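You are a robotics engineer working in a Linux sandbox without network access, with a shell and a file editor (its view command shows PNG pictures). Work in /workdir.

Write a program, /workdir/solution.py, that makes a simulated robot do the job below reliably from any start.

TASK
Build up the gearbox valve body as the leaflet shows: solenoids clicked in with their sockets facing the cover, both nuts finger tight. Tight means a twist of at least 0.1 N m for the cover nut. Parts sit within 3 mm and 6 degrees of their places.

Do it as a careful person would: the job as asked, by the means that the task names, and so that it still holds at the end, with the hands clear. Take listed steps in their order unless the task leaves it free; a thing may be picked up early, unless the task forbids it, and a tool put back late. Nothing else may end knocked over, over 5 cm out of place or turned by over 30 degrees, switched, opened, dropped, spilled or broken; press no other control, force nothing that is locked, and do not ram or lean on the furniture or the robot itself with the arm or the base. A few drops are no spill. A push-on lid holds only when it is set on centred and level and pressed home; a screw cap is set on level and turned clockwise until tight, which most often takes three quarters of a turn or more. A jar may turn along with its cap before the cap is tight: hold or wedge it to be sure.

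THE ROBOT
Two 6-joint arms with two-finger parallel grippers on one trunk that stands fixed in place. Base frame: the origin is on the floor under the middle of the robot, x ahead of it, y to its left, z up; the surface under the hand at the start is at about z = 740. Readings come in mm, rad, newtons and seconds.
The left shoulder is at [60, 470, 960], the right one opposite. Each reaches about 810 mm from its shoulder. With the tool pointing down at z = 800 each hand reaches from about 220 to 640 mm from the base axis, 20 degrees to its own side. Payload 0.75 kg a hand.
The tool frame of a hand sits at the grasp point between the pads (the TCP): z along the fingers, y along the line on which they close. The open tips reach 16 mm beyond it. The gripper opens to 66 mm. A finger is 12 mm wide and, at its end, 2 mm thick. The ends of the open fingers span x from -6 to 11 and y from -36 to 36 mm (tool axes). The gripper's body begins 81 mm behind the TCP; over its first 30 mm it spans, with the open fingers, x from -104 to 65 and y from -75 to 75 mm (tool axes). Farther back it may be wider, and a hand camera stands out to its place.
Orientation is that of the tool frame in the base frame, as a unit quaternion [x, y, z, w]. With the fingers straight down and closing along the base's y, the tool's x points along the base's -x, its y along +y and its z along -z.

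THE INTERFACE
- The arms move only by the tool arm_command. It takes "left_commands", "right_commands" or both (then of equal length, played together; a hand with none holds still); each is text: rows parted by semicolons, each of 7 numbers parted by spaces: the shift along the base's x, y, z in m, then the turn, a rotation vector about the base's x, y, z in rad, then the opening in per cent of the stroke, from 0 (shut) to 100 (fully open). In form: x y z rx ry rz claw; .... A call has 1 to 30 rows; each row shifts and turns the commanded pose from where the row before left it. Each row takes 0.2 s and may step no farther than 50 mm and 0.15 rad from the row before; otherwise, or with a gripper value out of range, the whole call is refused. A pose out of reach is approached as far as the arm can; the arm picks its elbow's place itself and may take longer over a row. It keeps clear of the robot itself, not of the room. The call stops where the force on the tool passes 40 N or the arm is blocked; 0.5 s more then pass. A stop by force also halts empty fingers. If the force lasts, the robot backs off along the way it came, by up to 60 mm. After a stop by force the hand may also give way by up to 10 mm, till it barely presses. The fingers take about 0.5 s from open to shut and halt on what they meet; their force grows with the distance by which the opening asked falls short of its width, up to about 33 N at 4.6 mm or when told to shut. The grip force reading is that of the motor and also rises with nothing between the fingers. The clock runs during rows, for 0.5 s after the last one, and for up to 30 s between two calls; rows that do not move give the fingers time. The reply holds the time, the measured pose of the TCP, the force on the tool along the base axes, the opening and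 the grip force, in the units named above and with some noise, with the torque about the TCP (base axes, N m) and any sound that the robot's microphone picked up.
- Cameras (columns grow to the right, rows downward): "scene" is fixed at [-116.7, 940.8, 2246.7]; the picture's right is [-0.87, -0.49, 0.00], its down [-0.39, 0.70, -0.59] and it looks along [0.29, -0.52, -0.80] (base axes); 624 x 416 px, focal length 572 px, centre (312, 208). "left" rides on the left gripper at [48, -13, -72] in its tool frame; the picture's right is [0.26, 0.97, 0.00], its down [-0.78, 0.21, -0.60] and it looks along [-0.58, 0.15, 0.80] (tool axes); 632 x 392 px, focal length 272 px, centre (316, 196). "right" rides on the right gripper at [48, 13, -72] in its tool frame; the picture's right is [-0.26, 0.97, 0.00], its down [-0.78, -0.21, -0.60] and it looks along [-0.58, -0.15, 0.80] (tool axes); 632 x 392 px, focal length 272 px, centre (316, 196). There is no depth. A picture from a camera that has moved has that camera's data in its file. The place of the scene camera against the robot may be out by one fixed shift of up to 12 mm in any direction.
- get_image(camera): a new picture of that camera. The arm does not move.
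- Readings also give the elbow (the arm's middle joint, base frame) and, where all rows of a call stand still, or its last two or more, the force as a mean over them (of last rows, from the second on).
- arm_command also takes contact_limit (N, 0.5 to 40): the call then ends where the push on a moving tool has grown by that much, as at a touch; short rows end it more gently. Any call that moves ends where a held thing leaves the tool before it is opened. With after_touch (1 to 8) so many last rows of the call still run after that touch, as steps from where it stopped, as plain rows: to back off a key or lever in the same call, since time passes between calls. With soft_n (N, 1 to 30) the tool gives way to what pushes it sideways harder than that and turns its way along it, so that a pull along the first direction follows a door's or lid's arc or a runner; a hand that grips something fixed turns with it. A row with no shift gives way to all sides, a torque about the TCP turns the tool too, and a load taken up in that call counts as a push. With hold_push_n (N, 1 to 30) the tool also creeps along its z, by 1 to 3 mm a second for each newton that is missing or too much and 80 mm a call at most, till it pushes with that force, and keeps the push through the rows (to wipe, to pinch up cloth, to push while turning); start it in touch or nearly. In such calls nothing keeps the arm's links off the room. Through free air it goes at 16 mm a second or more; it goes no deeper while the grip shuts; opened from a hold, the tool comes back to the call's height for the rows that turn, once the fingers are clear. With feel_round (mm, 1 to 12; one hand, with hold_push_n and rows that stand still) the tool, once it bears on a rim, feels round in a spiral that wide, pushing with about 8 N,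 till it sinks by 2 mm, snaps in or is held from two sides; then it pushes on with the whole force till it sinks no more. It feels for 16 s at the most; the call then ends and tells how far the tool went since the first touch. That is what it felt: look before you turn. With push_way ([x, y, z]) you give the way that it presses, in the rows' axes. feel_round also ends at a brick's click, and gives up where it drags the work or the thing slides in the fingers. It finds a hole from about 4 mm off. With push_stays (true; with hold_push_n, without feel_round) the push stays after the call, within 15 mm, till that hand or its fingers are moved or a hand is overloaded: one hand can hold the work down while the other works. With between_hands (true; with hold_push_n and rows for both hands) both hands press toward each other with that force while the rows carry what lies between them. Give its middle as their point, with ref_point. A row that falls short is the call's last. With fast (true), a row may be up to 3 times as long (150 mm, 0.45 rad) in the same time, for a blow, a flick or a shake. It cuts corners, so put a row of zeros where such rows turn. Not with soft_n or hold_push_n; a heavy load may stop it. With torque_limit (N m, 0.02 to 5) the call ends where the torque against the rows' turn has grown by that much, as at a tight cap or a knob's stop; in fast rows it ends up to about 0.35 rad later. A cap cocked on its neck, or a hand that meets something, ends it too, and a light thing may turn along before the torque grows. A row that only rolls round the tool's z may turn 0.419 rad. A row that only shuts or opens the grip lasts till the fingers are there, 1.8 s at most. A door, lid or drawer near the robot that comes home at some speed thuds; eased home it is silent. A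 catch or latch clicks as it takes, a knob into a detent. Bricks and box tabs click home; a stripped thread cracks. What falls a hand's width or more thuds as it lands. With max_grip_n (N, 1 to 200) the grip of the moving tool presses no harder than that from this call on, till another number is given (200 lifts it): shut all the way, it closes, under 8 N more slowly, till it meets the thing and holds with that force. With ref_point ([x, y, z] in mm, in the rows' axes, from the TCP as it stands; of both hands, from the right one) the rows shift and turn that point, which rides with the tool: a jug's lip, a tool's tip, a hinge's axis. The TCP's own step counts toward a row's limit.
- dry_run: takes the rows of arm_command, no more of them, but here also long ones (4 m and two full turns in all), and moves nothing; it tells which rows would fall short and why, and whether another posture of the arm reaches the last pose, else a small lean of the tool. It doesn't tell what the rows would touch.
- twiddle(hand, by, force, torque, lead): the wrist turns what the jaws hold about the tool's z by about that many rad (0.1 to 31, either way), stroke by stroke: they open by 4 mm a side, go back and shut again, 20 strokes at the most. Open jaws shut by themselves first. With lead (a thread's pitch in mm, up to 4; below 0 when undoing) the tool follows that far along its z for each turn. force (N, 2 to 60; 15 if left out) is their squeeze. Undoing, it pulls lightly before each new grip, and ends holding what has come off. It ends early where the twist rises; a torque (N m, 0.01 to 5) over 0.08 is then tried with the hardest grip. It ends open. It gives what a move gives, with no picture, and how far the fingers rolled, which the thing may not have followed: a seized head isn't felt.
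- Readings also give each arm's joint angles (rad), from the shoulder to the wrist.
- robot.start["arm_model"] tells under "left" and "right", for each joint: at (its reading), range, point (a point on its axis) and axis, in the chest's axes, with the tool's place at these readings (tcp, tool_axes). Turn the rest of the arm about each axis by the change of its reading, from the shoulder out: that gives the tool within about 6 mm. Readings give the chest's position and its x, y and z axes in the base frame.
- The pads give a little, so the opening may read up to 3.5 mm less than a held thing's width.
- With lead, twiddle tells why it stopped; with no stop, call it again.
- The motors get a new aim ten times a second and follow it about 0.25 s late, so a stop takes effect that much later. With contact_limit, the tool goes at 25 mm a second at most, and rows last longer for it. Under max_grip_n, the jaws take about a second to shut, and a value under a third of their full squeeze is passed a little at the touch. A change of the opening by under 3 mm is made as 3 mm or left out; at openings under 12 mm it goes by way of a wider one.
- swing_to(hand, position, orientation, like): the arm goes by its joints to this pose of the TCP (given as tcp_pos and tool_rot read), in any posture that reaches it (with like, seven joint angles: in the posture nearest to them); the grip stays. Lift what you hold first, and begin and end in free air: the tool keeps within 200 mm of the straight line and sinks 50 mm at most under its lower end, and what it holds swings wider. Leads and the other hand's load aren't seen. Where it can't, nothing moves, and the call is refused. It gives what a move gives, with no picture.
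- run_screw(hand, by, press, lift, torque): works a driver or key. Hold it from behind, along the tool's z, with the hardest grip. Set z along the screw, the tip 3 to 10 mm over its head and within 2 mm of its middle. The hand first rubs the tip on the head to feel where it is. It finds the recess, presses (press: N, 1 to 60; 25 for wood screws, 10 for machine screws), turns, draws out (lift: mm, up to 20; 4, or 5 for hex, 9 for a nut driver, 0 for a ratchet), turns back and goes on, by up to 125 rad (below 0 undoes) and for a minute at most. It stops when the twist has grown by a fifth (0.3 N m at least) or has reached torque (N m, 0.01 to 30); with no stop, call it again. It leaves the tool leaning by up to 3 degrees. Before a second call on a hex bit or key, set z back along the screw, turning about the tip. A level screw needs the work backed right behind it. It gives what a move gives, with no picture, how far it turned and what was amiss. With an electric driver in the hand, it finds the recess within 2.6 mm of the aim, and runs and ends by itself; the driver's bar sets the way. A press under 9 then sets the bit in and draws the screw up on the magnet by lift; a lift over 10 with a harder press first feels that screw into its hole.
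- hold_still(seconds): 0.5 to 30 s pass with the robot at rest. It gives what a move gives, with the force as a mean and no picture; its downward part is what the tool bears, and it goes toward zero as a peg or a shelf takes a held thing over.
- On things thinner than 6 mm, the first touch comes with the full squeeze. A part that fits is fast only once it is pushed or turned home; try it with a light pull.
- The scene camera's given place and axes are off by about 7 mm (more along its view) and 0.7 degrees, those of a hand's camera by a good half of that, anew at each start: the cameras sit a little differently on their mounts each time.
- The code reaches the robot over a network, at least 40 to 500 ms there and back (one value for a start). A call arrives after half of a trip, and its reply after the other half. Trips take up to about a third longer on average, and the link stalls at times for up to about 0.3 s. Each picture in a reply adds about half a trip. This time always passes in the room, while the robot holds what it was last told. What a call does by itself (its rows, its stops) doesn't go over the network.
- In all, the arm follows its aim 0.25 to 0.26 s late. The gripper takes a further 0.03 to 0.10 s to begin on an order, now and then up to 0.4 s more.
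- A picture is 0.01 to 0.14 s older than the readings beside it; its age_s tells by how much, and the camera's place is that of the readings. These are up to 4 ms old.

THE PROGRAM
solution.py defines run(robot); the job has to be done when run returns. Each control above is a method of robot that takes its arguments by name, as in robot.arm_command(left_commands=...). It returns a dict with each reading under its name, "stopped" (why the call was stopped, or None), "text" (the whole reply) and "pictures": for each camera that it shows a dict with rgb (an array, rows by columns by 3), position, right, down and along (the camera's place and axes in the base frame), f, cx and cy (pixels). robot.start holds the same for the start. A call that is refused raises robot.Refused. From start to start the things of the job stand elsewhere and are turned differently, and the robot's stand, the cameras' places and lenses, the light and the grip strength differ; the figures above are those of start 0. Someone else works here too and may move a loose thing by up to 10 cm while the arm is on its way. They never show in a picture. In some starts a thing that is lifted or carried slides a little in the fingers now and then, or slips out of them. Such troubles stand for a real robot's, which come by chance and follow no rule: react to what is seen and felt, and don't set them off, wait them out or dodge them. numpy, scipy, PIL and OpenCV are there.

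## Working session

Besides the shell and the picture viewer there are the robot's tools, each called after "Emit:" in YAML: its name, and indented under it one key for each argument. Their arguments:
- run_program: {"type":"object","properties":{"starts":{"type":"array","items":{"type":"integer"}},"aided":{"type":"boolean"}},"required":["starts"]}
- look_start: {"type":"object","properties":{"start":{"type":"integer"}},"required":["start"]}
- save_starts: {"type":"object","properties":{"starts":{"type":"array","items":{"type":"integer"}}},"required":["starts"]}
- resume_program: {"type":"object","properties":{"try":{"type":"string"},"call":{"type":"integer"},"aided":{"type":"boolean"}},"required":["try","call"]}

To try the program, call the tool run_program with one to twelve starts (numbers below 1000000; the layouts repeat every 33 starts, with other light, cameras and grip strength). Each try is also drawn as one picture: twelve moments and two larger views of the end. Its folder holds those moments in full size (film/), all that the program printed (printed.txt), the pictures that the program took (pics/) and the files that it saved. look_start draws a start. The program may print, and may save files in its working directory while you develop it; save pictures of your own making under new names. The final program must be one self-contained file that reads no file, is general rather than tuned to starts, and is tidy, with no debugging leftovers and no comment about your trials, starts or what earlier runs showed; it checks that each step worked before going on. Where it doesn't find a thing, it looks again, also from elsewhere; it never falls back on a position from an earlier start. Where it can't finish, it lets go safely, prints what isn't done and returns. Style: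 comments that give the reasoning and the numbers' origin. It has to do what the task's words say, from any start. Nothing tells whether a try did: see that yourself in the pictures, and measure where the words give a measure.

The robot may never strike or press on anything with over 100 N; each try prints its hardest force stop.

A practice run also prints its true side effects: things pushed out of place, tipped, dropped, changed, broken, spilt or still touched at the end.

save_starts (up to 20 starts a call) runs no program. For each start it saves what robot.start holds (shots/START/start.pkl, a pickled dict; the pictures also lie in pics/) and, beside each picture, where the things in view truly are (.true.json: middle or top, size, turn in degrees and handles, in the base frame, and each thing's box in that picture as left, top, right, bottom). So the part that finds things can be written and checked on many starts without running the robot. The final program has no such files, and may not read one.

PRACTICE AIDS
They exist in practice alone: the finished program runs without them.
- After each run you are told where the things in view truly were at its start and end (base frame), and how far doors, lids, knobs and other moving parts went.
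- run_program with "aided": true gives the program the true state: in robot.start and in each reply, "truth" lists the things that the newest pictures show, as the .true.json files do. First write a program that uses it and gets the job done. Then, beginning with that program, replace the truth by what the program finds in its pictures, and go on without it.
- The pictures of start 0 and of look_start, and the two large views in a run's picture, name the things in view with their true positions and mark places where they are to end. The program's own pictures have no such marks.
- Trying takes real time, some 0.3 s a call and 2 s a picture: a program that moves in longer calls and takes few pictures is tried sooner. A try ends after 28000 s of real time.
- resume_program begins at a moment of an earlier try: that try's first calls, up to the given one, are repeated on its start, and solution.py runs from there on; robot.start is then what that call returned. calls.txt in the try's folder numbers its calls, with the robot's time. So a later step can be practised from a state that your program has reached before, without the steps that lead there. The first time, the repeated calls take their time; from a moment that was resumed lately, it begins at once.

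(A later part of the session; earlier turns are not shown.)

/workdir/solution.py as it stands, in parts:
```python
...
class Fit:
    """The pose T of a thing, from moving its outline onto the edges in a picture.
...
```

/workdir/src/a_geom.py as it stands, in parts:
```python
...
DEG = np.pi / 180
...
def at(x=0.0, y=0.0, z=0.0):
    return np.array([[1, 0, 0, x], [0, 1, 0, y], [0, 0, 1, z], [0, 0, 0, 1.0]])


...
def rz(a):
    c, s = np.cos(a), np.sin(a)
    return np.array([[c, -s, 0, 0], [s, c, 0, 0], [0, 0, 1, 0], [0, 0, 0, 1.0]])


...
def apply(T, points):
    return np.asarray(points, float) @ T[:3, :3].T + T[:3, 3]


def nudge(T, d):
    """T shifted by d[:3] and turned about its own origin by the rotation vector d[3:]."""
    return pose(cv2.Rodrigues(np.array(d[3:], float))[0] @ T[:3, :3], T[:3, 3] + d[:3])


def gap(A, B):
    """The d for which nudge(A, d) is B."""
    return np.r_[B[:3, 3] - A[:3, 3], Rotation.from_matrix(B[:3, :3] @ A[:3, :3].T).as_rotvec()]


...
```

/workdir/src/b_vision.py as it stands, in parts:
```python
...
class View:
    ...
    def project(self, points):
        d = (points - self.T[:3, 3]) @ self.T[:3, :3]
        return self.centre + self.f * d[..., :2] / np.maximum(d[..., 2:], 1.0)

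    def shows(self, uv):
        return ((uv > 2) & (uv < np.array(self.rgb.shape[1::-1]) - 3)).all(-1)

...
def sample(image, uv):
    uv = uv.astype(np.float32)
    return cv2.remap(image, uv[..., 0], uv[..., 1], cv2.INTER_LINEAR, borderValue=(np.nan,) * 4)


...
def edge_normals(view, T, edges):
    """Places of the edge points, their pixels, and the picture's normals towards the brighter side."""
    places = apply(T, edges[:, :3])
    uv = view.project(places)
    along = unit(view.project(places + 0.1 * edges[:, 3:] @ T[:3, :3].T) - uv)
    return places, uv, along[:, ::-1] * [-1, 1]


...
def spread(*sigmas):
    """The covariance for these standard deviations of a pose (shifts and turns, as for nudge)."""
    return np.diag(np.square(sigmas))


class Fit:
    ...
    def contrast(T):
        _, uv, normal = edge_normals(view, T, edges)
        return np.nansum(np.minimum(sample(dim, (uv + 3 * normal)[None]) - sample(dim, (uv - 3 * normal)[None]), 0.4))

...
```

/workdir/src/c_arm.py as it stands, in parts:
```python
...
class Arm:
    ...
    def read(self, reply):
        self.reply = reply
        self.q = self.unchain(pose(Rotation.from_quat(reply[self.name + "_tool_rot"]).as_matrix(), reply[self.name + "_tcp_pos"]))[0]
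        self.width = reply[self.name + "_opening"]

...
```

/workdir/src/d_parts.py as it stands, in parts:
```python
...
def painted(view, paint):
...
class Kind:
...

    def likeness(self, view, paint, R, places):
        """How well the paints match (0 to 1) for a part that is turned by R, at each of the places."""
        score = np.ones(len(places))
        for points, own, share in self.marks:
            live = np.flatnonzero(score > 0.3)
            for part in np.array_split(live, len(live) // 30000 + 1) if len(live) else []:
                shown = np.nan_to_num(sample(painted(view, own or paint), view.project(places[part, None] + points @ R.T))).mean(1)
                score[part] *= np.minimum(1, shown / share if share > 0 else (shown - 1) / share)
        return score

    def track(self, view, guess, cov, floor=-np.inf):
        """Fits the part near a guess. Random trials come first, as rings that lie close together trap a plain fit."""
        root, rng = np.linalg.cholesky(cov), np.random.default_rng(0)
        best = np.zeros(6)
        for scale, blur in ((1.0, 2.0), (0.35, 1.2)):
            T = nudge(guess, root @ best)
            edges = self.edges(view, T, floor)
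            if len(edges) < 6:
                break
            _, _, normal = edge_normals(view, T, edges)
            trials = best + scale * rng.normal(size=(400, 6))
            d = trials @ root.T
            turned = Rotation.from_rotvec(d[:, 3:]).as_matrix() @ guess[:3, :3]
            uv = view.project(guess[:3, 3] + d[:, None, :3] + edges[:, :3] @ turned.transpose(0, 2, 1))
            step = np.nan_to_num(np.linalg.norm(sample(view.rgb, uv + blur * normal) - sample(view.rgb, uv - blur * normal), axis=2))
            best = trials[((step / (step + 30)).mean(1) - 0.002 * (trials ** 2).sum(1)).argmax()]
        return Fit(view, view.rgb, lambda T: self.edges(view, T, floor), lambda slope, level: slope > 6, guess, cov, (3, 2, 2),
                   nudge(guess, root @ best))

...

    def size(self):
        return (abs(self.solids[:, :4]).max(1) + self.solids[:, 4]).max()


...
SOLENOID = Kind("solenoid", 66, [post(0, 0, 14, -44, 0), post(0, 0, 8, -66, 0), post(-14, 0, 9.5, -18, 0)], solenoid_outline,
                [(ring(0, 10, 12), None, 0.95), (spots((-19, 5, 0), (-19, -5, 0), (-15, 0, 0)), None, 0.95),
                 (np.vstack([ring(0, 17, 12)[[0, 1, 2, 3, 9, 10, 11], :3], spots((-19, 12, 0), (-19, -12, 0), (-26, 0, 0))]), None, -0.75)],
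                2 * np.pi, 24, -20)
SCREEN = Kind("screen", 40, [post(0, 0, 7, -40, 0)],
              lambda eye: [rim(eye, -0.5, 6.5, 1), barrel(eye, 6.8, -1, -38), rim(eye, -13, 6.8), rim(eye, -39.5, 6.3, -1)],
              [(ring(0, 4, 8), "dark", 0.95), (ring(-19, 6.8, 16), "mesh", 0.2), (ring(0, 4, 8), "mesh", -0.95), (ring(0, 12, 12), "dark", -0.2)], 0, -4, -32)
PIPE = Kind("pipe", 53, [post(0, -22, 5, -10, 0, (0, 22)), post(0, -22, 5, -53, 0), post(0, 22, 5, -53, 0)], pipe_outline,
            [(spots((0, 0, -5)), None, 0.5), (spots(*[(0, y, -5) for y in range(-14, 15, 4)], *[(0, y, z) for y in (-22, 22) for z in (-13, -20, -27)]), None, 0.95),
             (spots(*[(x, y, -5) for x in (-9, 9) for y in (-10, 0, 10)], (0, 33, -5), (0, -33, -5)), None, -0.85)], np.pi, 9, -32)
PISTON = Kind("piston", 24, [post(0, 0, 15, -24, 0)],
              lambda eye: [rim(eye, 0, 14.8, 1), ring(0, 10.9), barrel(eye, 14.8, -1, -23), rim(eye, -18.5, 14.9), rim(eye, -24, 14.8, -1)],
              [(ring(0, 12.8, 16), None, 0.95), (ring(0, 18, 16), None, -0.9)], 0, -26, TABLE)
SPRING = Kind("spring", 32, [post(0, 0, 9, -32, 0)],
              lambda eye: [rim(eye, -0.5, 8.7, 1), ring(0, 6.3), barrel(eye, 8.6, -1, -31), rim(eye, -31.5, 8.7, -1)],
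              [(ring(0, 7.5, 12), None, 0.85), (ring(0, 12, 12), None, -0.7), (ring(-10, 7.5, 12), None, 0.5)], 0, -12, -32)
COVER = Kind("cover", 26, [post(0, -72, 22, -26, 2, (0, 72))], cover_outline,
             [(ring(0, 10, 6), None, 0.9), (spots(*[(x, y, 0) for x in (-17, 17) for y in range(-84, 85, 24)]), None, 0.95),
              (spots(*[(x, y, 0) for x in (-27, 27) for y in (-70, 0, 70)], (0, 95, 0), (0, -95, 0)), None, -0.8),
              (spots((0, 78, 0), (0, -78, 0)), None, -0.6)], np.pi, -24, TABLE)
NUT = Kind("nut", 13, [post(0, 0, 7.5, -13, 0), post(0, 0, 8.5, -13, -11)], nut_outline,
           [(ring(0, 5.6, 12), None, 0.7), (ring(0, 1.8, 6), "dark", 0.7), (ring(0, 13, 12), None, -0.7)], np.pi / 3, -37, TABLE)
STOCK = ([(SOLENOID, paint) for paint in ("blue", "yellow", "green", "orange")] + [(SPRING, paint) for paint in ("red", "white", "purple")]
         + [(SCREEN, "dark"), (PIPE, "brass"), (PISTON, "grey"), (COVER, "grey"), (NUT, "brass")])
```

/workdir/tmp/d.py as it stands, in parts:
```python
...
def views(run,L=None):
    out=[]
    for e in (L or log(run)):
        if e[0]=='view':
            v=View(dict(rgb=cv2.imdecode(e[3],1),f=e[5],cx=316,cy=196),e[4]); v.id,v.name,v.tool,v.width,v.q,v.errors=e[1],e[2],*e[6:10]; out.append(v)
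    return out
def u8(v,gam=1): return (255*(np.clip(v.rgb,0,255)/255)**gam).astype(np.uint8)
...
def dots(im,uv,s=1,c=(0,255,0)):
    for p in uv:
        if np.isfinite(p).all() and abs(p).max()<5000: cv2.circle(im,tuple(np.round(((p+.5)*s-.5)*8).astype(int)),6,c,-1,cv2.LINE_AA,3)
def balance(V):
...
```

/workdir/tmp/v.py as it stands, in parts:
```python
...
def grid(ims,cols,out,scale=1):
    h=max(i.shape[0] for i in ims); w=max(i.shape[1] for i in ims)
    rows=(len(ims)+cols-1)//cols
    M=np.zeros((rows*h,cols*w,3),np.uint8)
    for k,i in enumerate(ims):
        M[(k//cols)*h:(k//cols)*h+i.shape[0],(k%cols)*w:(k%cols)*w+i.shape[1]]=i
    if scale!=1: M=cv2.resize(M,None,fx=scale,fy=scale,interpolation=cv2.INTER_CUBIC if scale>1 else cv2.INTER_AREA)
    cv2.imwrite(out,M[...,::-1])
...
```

View /workdir/tmp/a.png

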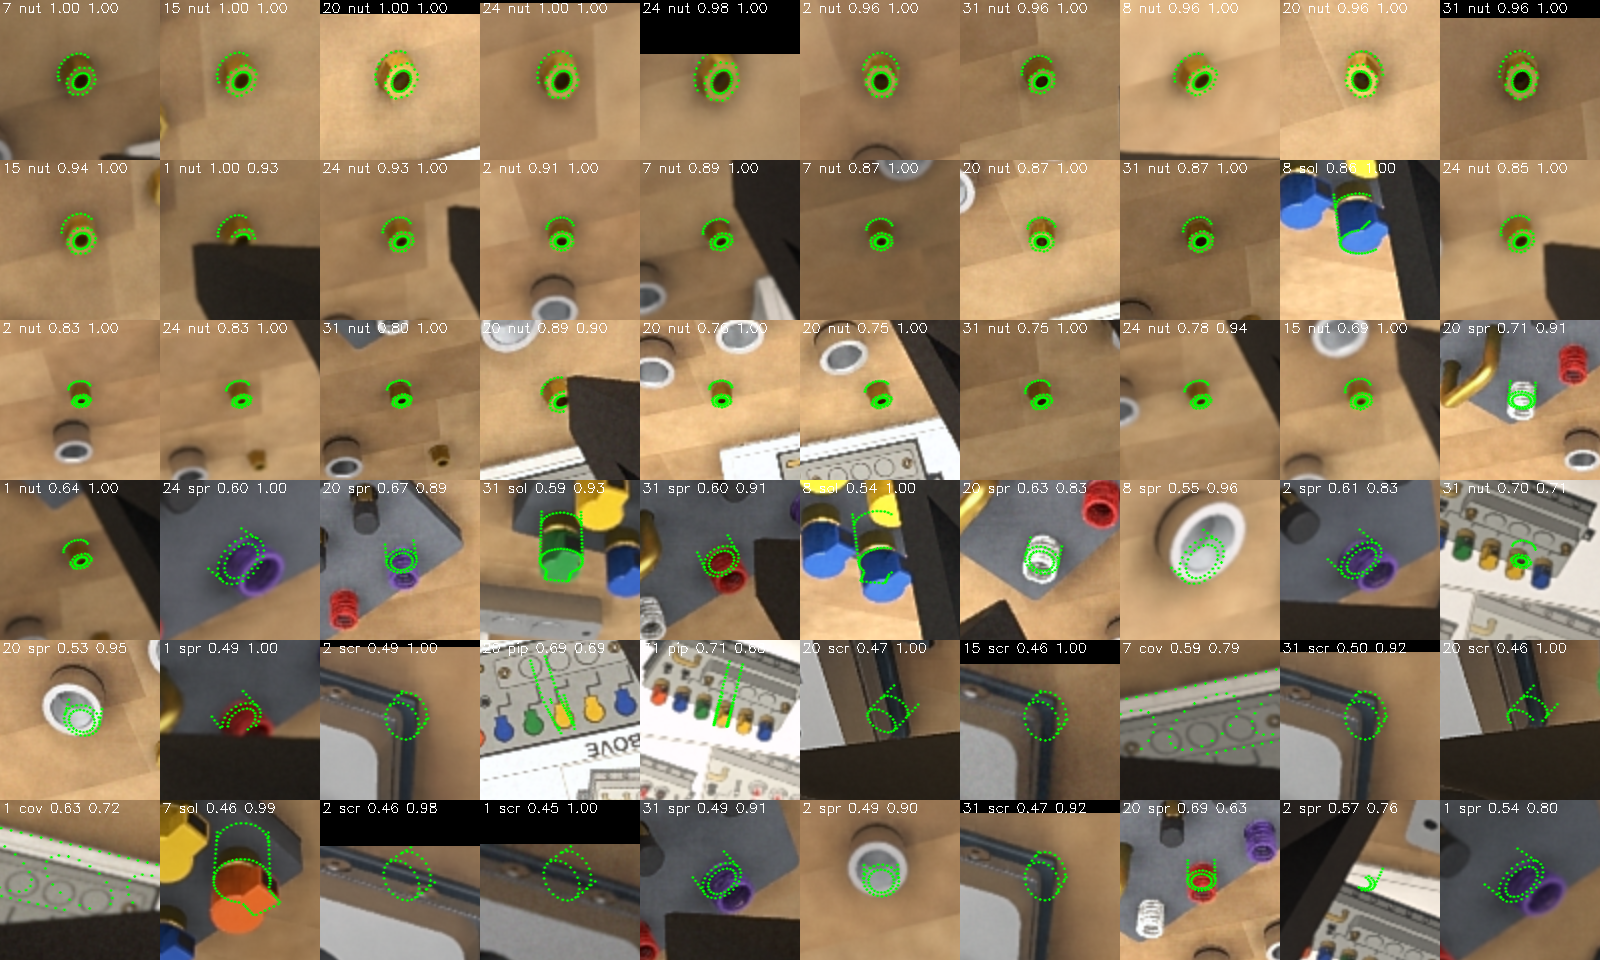

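```bash
cd /workdir/src; python3 - <<'E'
s=open('d_parts.py').read()
old=s[s.index('    def track('):s.index('    def size(')]
new='''    def contrast(self, view, T, floor, R, places, blur):
        """How clearly the outline shows (0 to 1) at each of many poses near T, given by their turns and places."""
        edges = self.edges(view, T, floor)
        if len(edges) < 6:
            return np.zeros(len(places))
        normal = blur * edge_normals(view, T, edges)[2]
        uv = view.project(places[:, None] + edges[:, :3] @ np.swapaxes(R, -1, -2))
        step = np.nan_to_num(np.linalg.norm(sample(view.rgb, uv + normal) - sample(view.rgb, uv - normal), axis=2))
        return (step / (step + 30)).mean(1)

    def track(self, view, guess, cov, floor=-np.inf):
        """Fits the part near a guess. Random trials come first, as rings that lie close together trap a plain fit."""
        root, rng, best = np.linalg.cholesky(cov), np.random.default_rng(0), np.zeros(6)
        for scale, blur in ((1.0, 2.0), (0.35, 1.2)):
            trials = np.vstack([best, best + scale * rng.normal(size=(400, 6))])
            d = trials @ root.T
            score = self.contrast(view, nudge(guess, d[0]), floor, Rotation.from_rotvec(d[:, 3:]).as_matrix() @ guess[:3, :3],
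                                  guess[:3, 3] + d[:, :3], blur)
            best = trials[(score - 0.002 * (trials ** 2).sum(1)).argmax()]
        return Fit(view, view.rgb, lambda T: self.edges(view, T, floor), lambda slope, level: slope > 6, guess, cov, (3, 2, 2),
                   nudge(guess, root @ best))

    def find(self, view, paint, top, floor, centre, radius):
        """Fits of the parts that stand with their tops at this height within radius of centre, the best first."""
        steps, size = np.arange(-radius, radius, 2.0), self.size()
        places = np.stack(np.meshgrid(steps + centre[0], steps + centre[1], [top]), -1).reshape(-1, 3)
        places = places[view.shows(view.project(places)) & (np.linalg.norm(places - view.T[:3, 3], axis=1) < 420)]
        # The first mark looks the same at any turn, so it can weed out places before turns are tried.
        places = places[self.likeness(view, paint, np.eye(3), places, 1) > 0.5]
        turns = [rz(a) for a in (np.arange(0, self.period, min(0.25, 5 / size)) if self.period else [0.0])]
        scores = np.array([self.likeness(view, paint, R[:3, :3], places) for R in turns])
        fits = []
        while scores.size and scores.max() > 0.55 and len(fits) < 8:
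            peak = places[scores.max(0).argmax()]
            near, options = np.linalg.norm(places - peak, axis=1) < size + 12, []
            for R, score in zip(turns, scores):
                live = np.flatnonzero(near & (score > 0.4))
                if len(live):
                    value = self.contrast(view, at(*peak) @ R, floor, R[:3, :3], places[live], 1.5) * np.sqrt(score[live])
                    options.append((value.max(), at(*places[live[value.argmax()]]) @ R))
            guess = max(options, key=lambda option: option[0])[1]
            fit = self.track(view, guess, spread(2, 2, 1.5, 0.005, 0.005, 3 / size if self.period else 0.01), floor)
            fit.quality = fit.share * self.likeness(view, paint, fit.T[:3, :3], fit.T[None, :3, 3])[0]
            fits.append(fit)
            scores[:, near & (np.linalg.norm(places - guess[:3, 3], axis=1) < size + 12) | (places == peak).all(1)] = 0
        return sorted(fits, key=lambda fit: -fit.quality)

'''
s=s.replace(old,new)
s=s.replace("def likeness(self, view, paint, R, places):","def likeness(self, view, paint, R, places, count=None):").replace("for points, own, share in self.marks:\n            live","for points, own, share in self.marks[:count]:\n            live")
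open('d_parts.py','w').write(s)
E
cd ../tmp; cat >> d.py <<'E'
def crop(v,K,T,floor=-1e9,txt='',z=4,h=150,gam=.8):
    c=v.project(apply(T,(0,0,-K.height/3))); M=np.array([[z,0,h-z*c[0]],[0,z,h-z*c[1]]]); im=cv2.warpAffine(u8(v,gam),M,(2*h,2*h),flags=cv2.INTER_CUBIC)
    e=K.edges(v,T,floor)
    if len(e): dots(im,(v.project(apply(T,e[:,:3]))-c)*z+h)
    cv2.putText(im,txt,(2,12),0,.45,(255,255,255),1); return im
E
cat > a25.py <<'E'
from d import *
V={v.id:v for v in balance(views('012_start0')[:16]+views('014_start0'))[16:]}
V2={v.id:v for v in balance(views('012_start0')[:16]+views('013_start0'))[16:]}
W=lambda x,y,z: at(x-492.5,y-80,z-790)
ims=[]
for vs,K,T in (([V[32],V[34],V2[7]],SOLENOID,W(442,425,814)@rz(31*DEG)@at(4.5)),([V[16],V[18],V[21],V2[55]],SCREEN,W(326,-185,786)),([V[16],V[18],V[21],V2[91]],PIPE,W(361,-242,799)@rz(31*DEG)),
   ([V[23],V[25],V2[130]],PISTON,W(580,-229,764)),([V[16],V[18],V[21]],SPRING,W(381,-180,778)),([V[23],V[25]],NUT,W(528,-211,753)@rz(-.3)),([V[28]],COVER,W(609,335,766)@rz(-14*DEG))):
    for v in vs:
        f=K.track(v,T,spread(3,3,2,.005,.005,.15 if K is NUT else .05),K.floor); p=[p for k,p in STOCK if k is K][0]
        marks=[np.nan_to_num(sample(painted(v,o or p),v.project(apply(f.T,pt))[None])).mean() for pt,o,sh in K.marks]
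        print(K.name,v.id,'%.2f'%f.share,gap(T,f.T)*[1,1,1,57,57,57],np.sqrt(np.diag(f.cov))[:3],np.array(marks))
        ims.append(crop(v,K,f.T,K.floor,'%d %.2f'%(v.id,f.share),z=np.linalg.norm(v.T[:3,3]-T[:3,3])/max(K.size()*2,K.height*.9,22)*.75,h=160))
grid(ims,5,'a.png')
E
OMP_NUM_THREADS=1 python3 a25.py
```

```text
solenoid 32 0.85 [-0.3   0.07 -3.61 -0.01  0.01  0.72] [0.4  0.21 0.81] [1. 1. 0.]
solenoid 34 0.81 [ 1.87  0.68 -4.9   0.09 -0.02 -0.86] [0.65 0.67 0.64] [1.  1.  0.2]
solenoid 7 0.73 [-0.28 -0.61 -3.75  0.02  0.02 -0.16] [0.11 0.13 0.32] [1. 1. 0.]
screen 16 0.65 [-2.06 -4.18  0.35  0.   -0.01 -0.08] [0.18 0.39 1.79] [1.   0.   0.   0.72]
screen 18 0.83 [-1.93  1.04 -0.65  0.01 -0.04  0.02] [0.81 0.13 0.96] [1.   0.37 0.   0.92]
screen 21 0.85 [ 0.75 -1.74 -0.33  0.03  0.01  0.08] [0.15 1.14 1.28] [1.   0.31 0.   0.49]
screen 55 0.83 [-2.95 -0.65  0.2  -0.01 -0.05 -0.09] [0.72 0.34 0.78] [1.   0.36 0.   0.96]
pipe 16 0.89 [-0.62 -0.24 -1.32  0.05  0.    0.68] [0.39 0.22 1.18] [1.   0.77 0.  ]
pipe 18 0.95 [-0.24  0.73 -2.37  0.03  0.03  0.3 ] [1.27 0.52 1.01] [1.   0.89 0.  ]
pipe 21 0.86 [ 0.51 -0.36 -1.34 -0.02  0.    0.32] [0.29 0.35 0.81] [1.   0.45 0.09]
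pipe 91 0.67 [ 2.77 -3.21 -0.72  0.01 -0.06  3.75] [0.59 0.97 1.23] [0.44 0.72 0.  ]
piston 23 0.85 [-1.72  0.1   0.07  0.01 -0.03 -0.13] [0.35 0.1  0.64] [1. 0.]
piston 25 0.77 [-2.5  -0.31 -0.67 -0.04  0.1  -0.1 ] [0.68 0.19 0.59] [1. 0.]
piston 130 0.83 [-1.18 -1.3  -1.   -0.07  0.1   0.1 ] [0.27 0.27 0.3 ] [1. 0.]
spring 16 0.95 [ 0.01 -0.51 -0.36  0.01  0.01  0.05] [0.68 0.44 1.48] [1.   0.25 1.  ]
spring 18 0.68 [-0.95  0.65 -1.42 -0.03  0.02 -0.02] [1.58 0.21 1.23] [0.79 0.25 1.  ]
spring 21 0.68 [ 0.82 -1.74  0.16 -0.    0.   -0.02] [0.52 1.21 1.35] [0.83 0.25 1.  ]
nut 23 0.96 [ 1.1   0.93 -0.02 -0.01 -0.04  4.5 ] [0.22 0.21 1.31] [1. 1. 0.]
nut 25 1.00 [ 0.63  0.65 -0.61 -0.01  0.01  4.48] [0.8  0.52 1.21] [1.   1.   0.17]
cover 28 1.00 [ 0.48 -0.5  -0.44 -0.07 -0.05  0.44] [0.1  0.15 0.24] [1. 1. 0. 0.]
```

View /workdir/tmp/a.png

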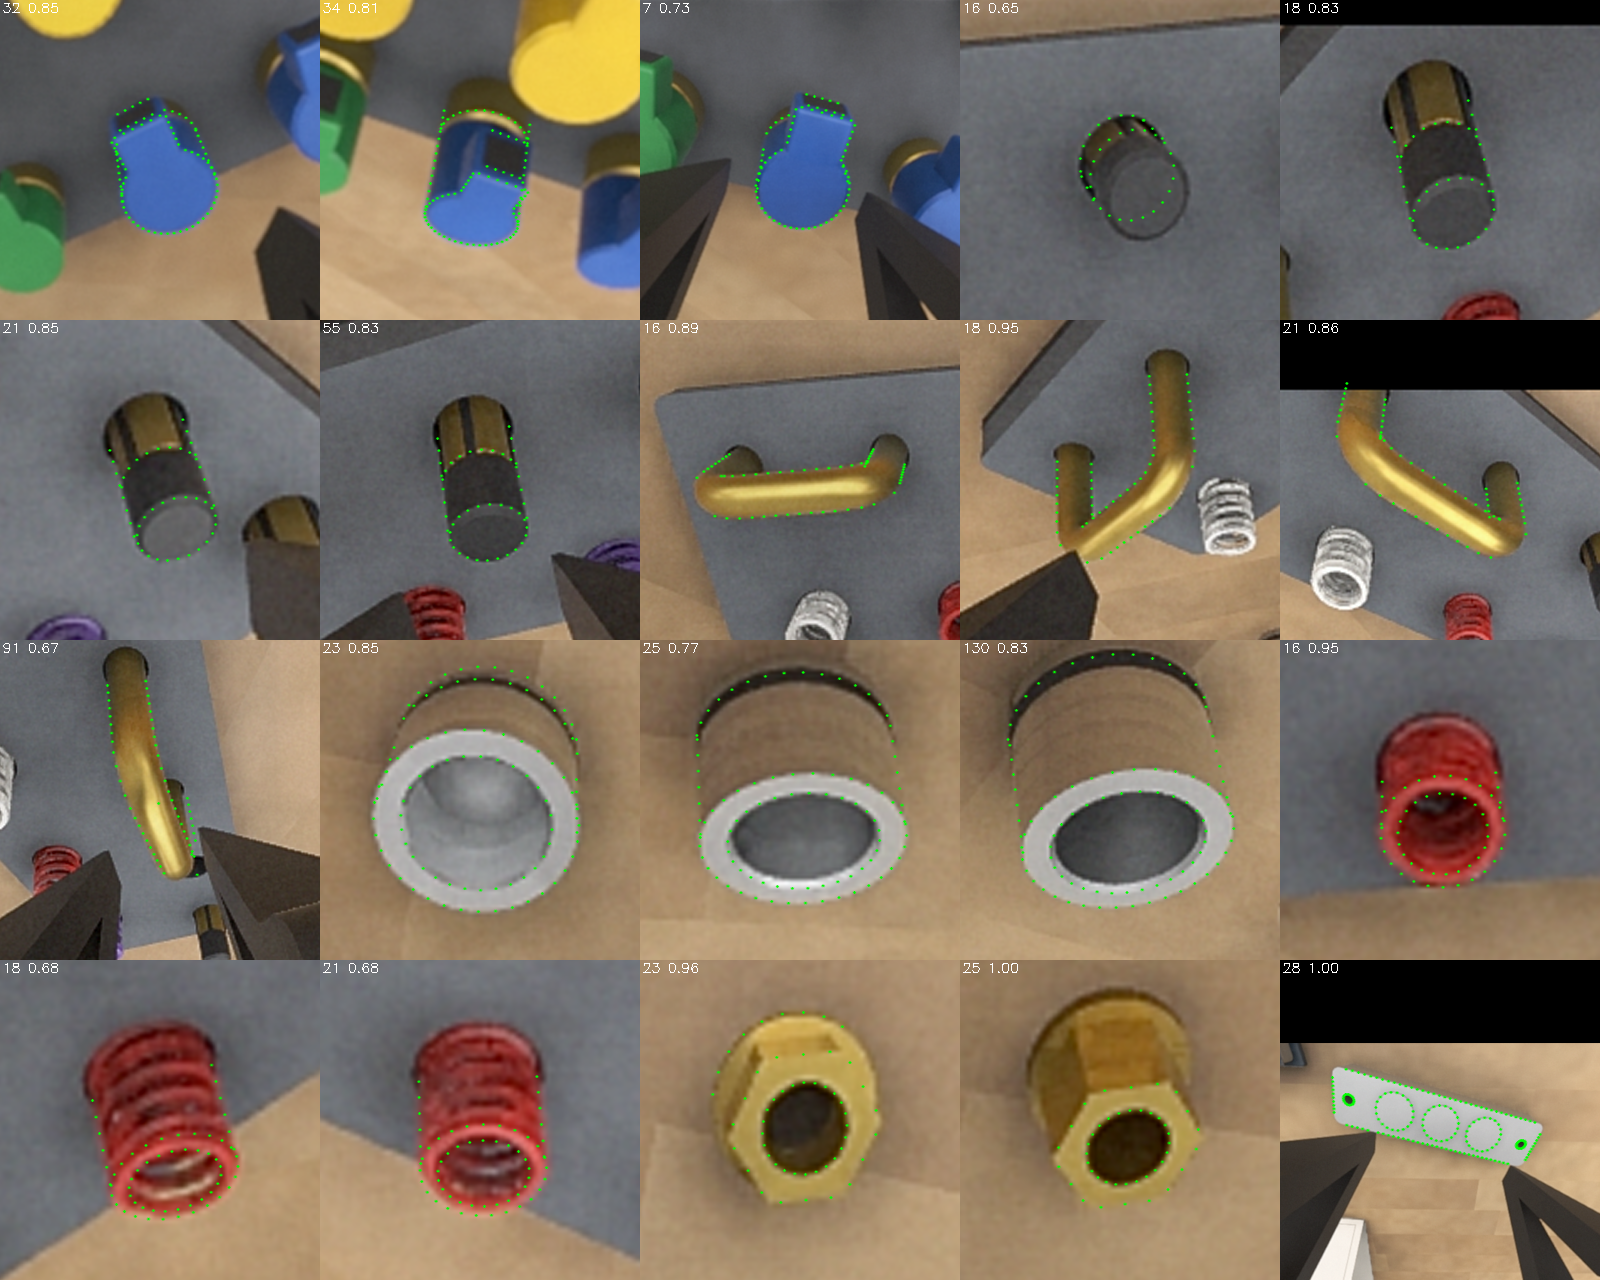

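```bash
cd /workdir && ls && ls src tmp && cat src/a_geom.py src/b_vision.py
```

```text
pics
runs
shots
solution.py
src
start0
tmp
src:
a_geom.py
b_vision.py
c_arm.py
d_parts.py
x1.py
x2.py
x3.py
x4.py
x5.py
x6.py
xc.py
xr.py
z_dev.py

tmp:
V.pkl
V2.pkl
V3.pkl
V4.pkl
V5.pkl
a.png
a16.py
a17.py
a18.py
a19.py
a20.py
a21.py
a22.py
a23.py
a24.py
a25.py
an1.py
an10.py
an11.py
an12.py
an13.py
an14.py
an15.py
an2.py
an3.py
an4.py
an5.py
an6.py
an7.py
an8.py
an9.py
b.png
ba.py
ba2.py
build.sh
c.png
d.py
det.py
ex.py
ex2.py
fing.pkl
g.py
kin.py
m.py
t1.py
t2.py
t3.py
v.py
vis.py
import itertools

import cv2
import numpy as np
from scipy.optimize import least_squares
from scipy.spatial.transform import Rotation

DEG = np.pi / 180
TABLE = -50.0  # the body's top lies 50 mm over the bench


class Trouble(Exception):
    """A step could not be done."""


# ---------------------------------------------------------------- poses (4 x 4 matrices)

def at(x=0.0, y=0.0, z=0.0):
    return np.array([[1, 0, 0, x], [0, 1, 0, y], [0, 0, 1, z], [0, 0, 0, 1.0]])


def rx(a):
    c, s = np.cos(a), np.sin(a)
    return np.array([[1, 0, 0, 0], [0, c, -s, 0], [0, s, c, 0], [0, 0, 0, 1.0]])


def ry(a):
    c, s = np.cos(a), np.sin(a)
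    return np.array([[c, 0, s, 0], [0, 1, 0, 0], [-s, 0, c, 0], [0, 0, 0, 1.0]])


def rz(a):
    c, s = np.cos(a), np.sin(a)
    return np.array([[c, -s, 0, 0], [s, c, 0, 0], [0, 0, 1, 0], [0, 0, 0, 1.0]])


def pose(R, p):
    T = np.eye(4)
    T[:3, :3], T[:3, 3] = R, p
    return T


def inv(T):
    return pose(T[:3, :3].T, -T[:3, :3].T @ T[:3, 3])


def apply(T, points):
    return np.asarray(points, float) @ T[:3, :3].T + T[:3, 3]


def nudge(T, d):
    """T shifted by d[:3] and turned about its own origin by the rotation vector d[3:]."""
    return pose(cv2.Rodrigues(np.array(d[3:], float))[0] @ T[:3, :3], T[:3, 3] + d[:3])


def gap(A, B):
    """The d for which nudge(A, d) is B."""
    return np.r_[B[:3, 3] - A[:3, 3], Rotation.from_matrix(B[:3, :3] @ A[:3, :3].T).as_rotvec()]


def heading(T):
    return np.arctan2(T[1, 0], T[0, 0])


def unit(v):
    return v / (np.linalg.norm(v, axis=-1, keepdims=True) + 1e-12)


def pointing(azimuth, tilt=0.0, lean=0.0):
    """Fingers down, tipped by tilt towards the azimuth (about the closing line), then by lean to its left."""
    return rz(azimuth) @ ry(np.pi - tilt) @ rx(-lean)


# ---------------------------------------------------------------- the valve body
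# Measured by bundle adjustment on hand camera pictures. Rows are x, y; the radii are those of the chamfers' rims.

SOLENOID_HOLES = [(49.9, 105.0 - 42 * i) for i in range(6)]
BORES = [(-34.2, 75.1 - 40 * i) for i in range(3)]
SCREEN_HOLES = [(0.8, -80.0), (0.8, -115.0)]
PIPE_HOLES = [(-49.2, -76.0), (-49.2, -120.0)]
HOLES = np.array([(*c, r) for cs, r in ((SOLENOID_HOLES, 8.95), (BORES, 16.05), (SCREEN_HOLES, 8.05), (PIPE_HOLES, 6.12))
                  for c in cs])
BODY_X, BODY_Y = (-69.3, 74.8), 135.15


# ---------------------------------------------------------------- fitting outlines to pictures

class View:
    """A picture together with the pose of its camera (x right, y down, z along)."""

    def __init__(self, picture, T, tool=None, width=0.0):
        self.rgb, self.T, self.f = picture["rgb"].astype(np.float32), T, picture["f"]
        self.centre = np.array([picture["cx"], picture["cy"]]) - 0.5
        self.tool, self.width, self.masks = tool, width, {}

    def project(self, points):
        d = (points - self.T[:3, 3]) @ self.T[:3, :3]
        return self.centre + self.f * d[..., :2] / np.maximum(d[..., 2:], 1.0)

    def shows(self, uv):
        return ((uv > 2) & (uv < np.array(self.rgb.shape[1::-1]) - 3)).all(-1)

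    def plan(self, image, z, corner, size, step):
        """The image as seen from above, taken to lie at height z; rows run along x and columns along y."""
        x, y = np.meshgrid(*(c + np.arange(0, s, step) for c, s in zip(corner, size)), indexing="ij")
        return sample(image, self.project(np.stack([x, y, np.full_like(x, z)], -1)))


def sample(image, uv):
    uv = uv.astype(np.float32)
    return cv2.remap(image, uv[..., 0], uv[..., 1], cv2.INTER_LINEAR, borderValue=(np.nan,) * 4)


def circle(x, y, z, radius, count):
    """Edge points as rows of place and direction. Outlines run anticlockwise, seen from above, round the darker side."""
    a = np.arange(count) * 2 * np.pi / count
    c, s, o = np.cos(a), np.sin(a), np.zeros(count)
    return np.stack([x + radius * c, y + radius * s, z + o, -s, c, o], 1)


def line(a, b, count):
    a, b = np.array(a, float), np.array(b, float)
    return np.c_[a + np.outer((np.arange(count) + 0.5) / count, b - a), np.tile(unit(b - a), (count, 1))]


def backwards(edges):
    return edges * [1, 1, 1, -1, -1, -1]


def edge_normals(view, T, edges):
    """Places of the edge points, their pixels, and the picture's normals towards the brighter side."""
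    places = apply(T, edges[:, :3])
    uv = view.project(places)
    along = unit(view.project(places + 0.1 * edges[:, 3:] @ T[:3, :3].T) - uv)
    return places, uv, along[:, ::-1] * [-1, 1]


def find_edges(image, uv, normal, reach):
    """The offset of the best edge along each normal, to a fraction of a pixel; its slope; the level behind it.

    In a grey image only rising edges count, in a colour image any change does.
    """
    s = np.arange(-reach - 3, reach + 3.01, 0.5)
    rays = uv[:, None] + normal[:, None] * s[:, None]
    profile = sum(sample(image, rays + k * (normal[:, ::-1] * [1, -1])[:, None]) for k in (-1, 0, 1)) / 3
    slope, peaks = np.zeros_like(profile), np.zeros(profile.shape[:2])
    slope[:, 2:-2] = np.nan_to_num(profile[:, 4:] - profile[:, :-4] + profile[:, 3:-1] - profile[:, 1:-3]) / 3
    if image.ndim == 3:
        slope, profile = np.linalg.norm(slope, axis=2), profile[..., 0]
    peaks[:, 1:-1] = slope[:, 1:-1] * (slope[:, 1:-1] >= np.maximum(slope[:, 2:], slope[:, :-2]))
    peaks[:, abs(s) > reach] = 0
    i, j = np.arange(len(uv)), np.clip((peaks * np.exp(-0.5 * (s / reach) ** 2)).argmax(1), 1, len(s) - 2)
    a, b, c = slope[i, j - 1], peaks[i, j], slope[i, j + 1]
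    offset = s[j] + 0.25 * np.clip((a - c) / (a - 2 * b + c - 1e-9), -1, 1)
    return offset, b, np.nan_to_num(profile[i, np.minimum(j + 6, len(s) - 1)])


def spread(*sigmas):
    """The covariance for these standard deviations of a pose (shifts and turns, as for nudge)."""
    return np.diag(np.square(sigmas))


class Fit:
    """The pose T of a thing, from moving its outline onto the edges in a picture.

    outline(T) gives the edge points that show, in the thing's frame, good(slope, level) tells which measured edges
    count, and cov how far the pose may be off the guess. hits is the number of points that end within a pixel of
    an edge, share their part of those in the picture.
    """

    def __init__(self, view, image, outline, good, guess, cov, reaches, start=None):
        prior = np.linalg.inv(cov)
        self.T, self.cov, self.hits, self.share = guess if start is None else start, cov, 0, 0.0
        for reach in reaches:
            edges = outline(self.T)
            if len(edges) < 6:
                self.hits, self.share = 0, 0.0
                return
            _, uv, normal = edge_normals(view, self.T, edges)
            offset, slope, level = find_edges(image, uv, normal, reach)
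            shown = view.shows(uv)
            ok = good(slope, level) & shown
            target, normal = (uv + normal * offset[:, None])[ok], normal[ok]
            for _ in range(4):
                places = apply(self.T, edges[ok, :3])
                d = apply(inv(view.T), places)
                miss = ((target - view.project(places)) * normal).sum(1)
                g = (np.c_[normal, -(normal * d[:, :2]).sum(1) / d[:, 2]] * view.f / d[:, 2:]) @ view.T[:3, :3].T
                J = np.c_[g, np.cross(places - self.T[:3, 3], g)]
                # Neighbouring points share their errors, so each counts as if it were good to one pixel only.
                weighted = J / (1 + (miss * 4 / reach) ** 2)[:, None]
                self.cov = np.linalg.inv(weighted.T @ J + prior)
                self.T = nudge(self.T, self.cov @ (weighted.T @ miss - prior @ gap(guess, self.T)))
            self.hits = int((abs(miss) < 1).sum())
            self.share = self.hits / max(shown.sum(), 20)


def body_lines():
    """The body's outline and its five printed Z-shaped channels, each 2.8 mm wide."""
    (x0, x1), y = BODY_X, BODY_Y
    edges = [line((x1, y - 12, 0), (x1, 12 - y, 0), 40), line((x0, 12 - y, 0), (x0, y - 12, 0), 40),
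             line((x0 + 12, y, 0), (x1 - 12, y, 0), 24), line((x1 - 12, -y, 0), (x0 + 12, -y, 0), 24)]
    for (_, y), bend in zip(SOLENOID_HOLES, (20, 13, 6, 20, 13)):
        for a, b in (((29, y), (bend + 3, y)), ((bend, y + 3), (bend, y + 15)), ((bend - 3, y + 18), (-2, y + 18))):
            middle = line((*a, 0), (*b, 0), int(np.hypot(*np.subtract(a, b)) / 3))
            side = np.c_[1.39 * np.cross(middle[:, 3:], [0, 0, 1]), np.zeros((len(middle), 3))]
            edges += [middle + side, backwards(middle - side)]
    return np.vstack(edges)


BODY_LINES = body_lines()
BODY_RIMS = np.vstack([circle(x, y, 0, r, int(8 + 1.5 * r)) for x, y, r in HOLES])


def body_outline(eye):
    """Only the near half of a hole's rim is sharp: the far half runs into the lit chamfer."""
    near = (unit(eye - BODY_RIMS[:, :3]) * np.cross(BODY_RIMS[:, 3:], [0, 0, 1])).sum(1) > -0.1
    return np.vstack([BODY_LINES, BODY_RIMS[near]])


def bright_edge(slope, level):
    ok = slope > 0.04 * level + 2
    return ok & (level > 0.7 * np.percentile(level[ok], 70)) if ok.any() else ok


def fit_body(view, guess, cov, reaches):
    """In the blue channel the grey top is much brighter than the wood, the holes and the fingers."""
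    return Fit(view, view.rgb[..., 2].copy(), lambda T: body_outline(apply(inv(T), view.T[:3, 3])), bright_edge, guess, cov, reaches)


def search_body(view):
    """Finds the body anywhere within 350 mm of the frame's origin by its pattern of dark holes."""
    step, corner = 2.0, np.array([-350.0, -350.0])
    top = np.nan_to_num(np.log(view.plan(np.ascontiguousarray(view.rgb[..., 2]), 0, corner, (700, 700), step) + 25), nan=4.0)
    grid = np.stack(np.meshgrid(np.arange(-100, 101, step), np.arange(-160, 161, step), indexing="ij"), -1)
    guesses = []
    for yaw in np.arange(-21, 22, 3) * DEG:
        d = np.linalg.norm((grid @ rz(yaw)[:2, :2])[:, :, None] - HOLES[:, :2], axis=3) - HOLES[:, 2]
        round_it, inside = (d > 1) & (d < 7), d < -1
        score = cv2.filter2D(top, -1, (round_it / round_it.sum((0, 1)) - inside / inside.sum((0, 1))).sum(2))
        best = np.unravel_index(score.argmax(), score.shape)
        guesses.append((score[best], at(*(corner + step * np.array(best))) @ rz(yaw)))
    guesses.sort(key=lambda g: -g[0])
    fits = [fit_body(view, T, spread(40, 40, 40, 0.15, 0.15, 0.15), (12, 8, 6, 4, 3, 2)) for _, T in guesses[:4]]
    return max(fits, key=lambda fit: fit.hits)


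def finger_edges():
    """The outline of the open fingers' last 25 mm (inner edge, tip, outer edge), fitted to hand camera pictures."""
    edges = []
    for side in (-1, 1):
        a, b, c = np.array([[-0.35, 33 * side, 16.3], [9.35, 33 * side, 16.3], [9.35, 35.5 * side, 16.3]])
        inner, outer = np.array([[-0.36, 0.10 * side, -1], [0.21, 0.42 * side, -1]])
        finger = np.vstack([line(a + 25 * inner, a + 3 * inner, 14), line(a + [1.5, 0, 0], b - [1.5, 0, 0], 10),
                            line(c + 4 * outer, c + 25 * outer, 14)])
        edges.append(finger if side < 0 else backwards(finger))
    return np.vstack(edges)


def fit_fingers(view, image):
    """The tool's pose in a view whose camera stands at its nominal place in the tool frame."""
    edges = finger_edges()
    dim = np.log(image + 15)

    def contrast(T):
        _, uv, normal = edge_normals(view, T, edges)
        return np.nansum(np.minimum(sample(dim, (uv + 3 * normal)[None]) - sample(dim, (uv - 3 * normal)[None]), 0.4))

    guess = max((at(*d) for d in itertools.product(range(-10, 11, 2), range(-10, 11, 2), range(-12, 13, 4))), key=contrast)
    # The cameras' mounts are off by some millimetres but by less than half a degree.
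    return Fit(view, image, lambda T: edges, lambda slope, level: slope > 4, guess, spread(8, 8, 8, 0.007, 0.007, 0.007), (8, 5, 3, 2))
```

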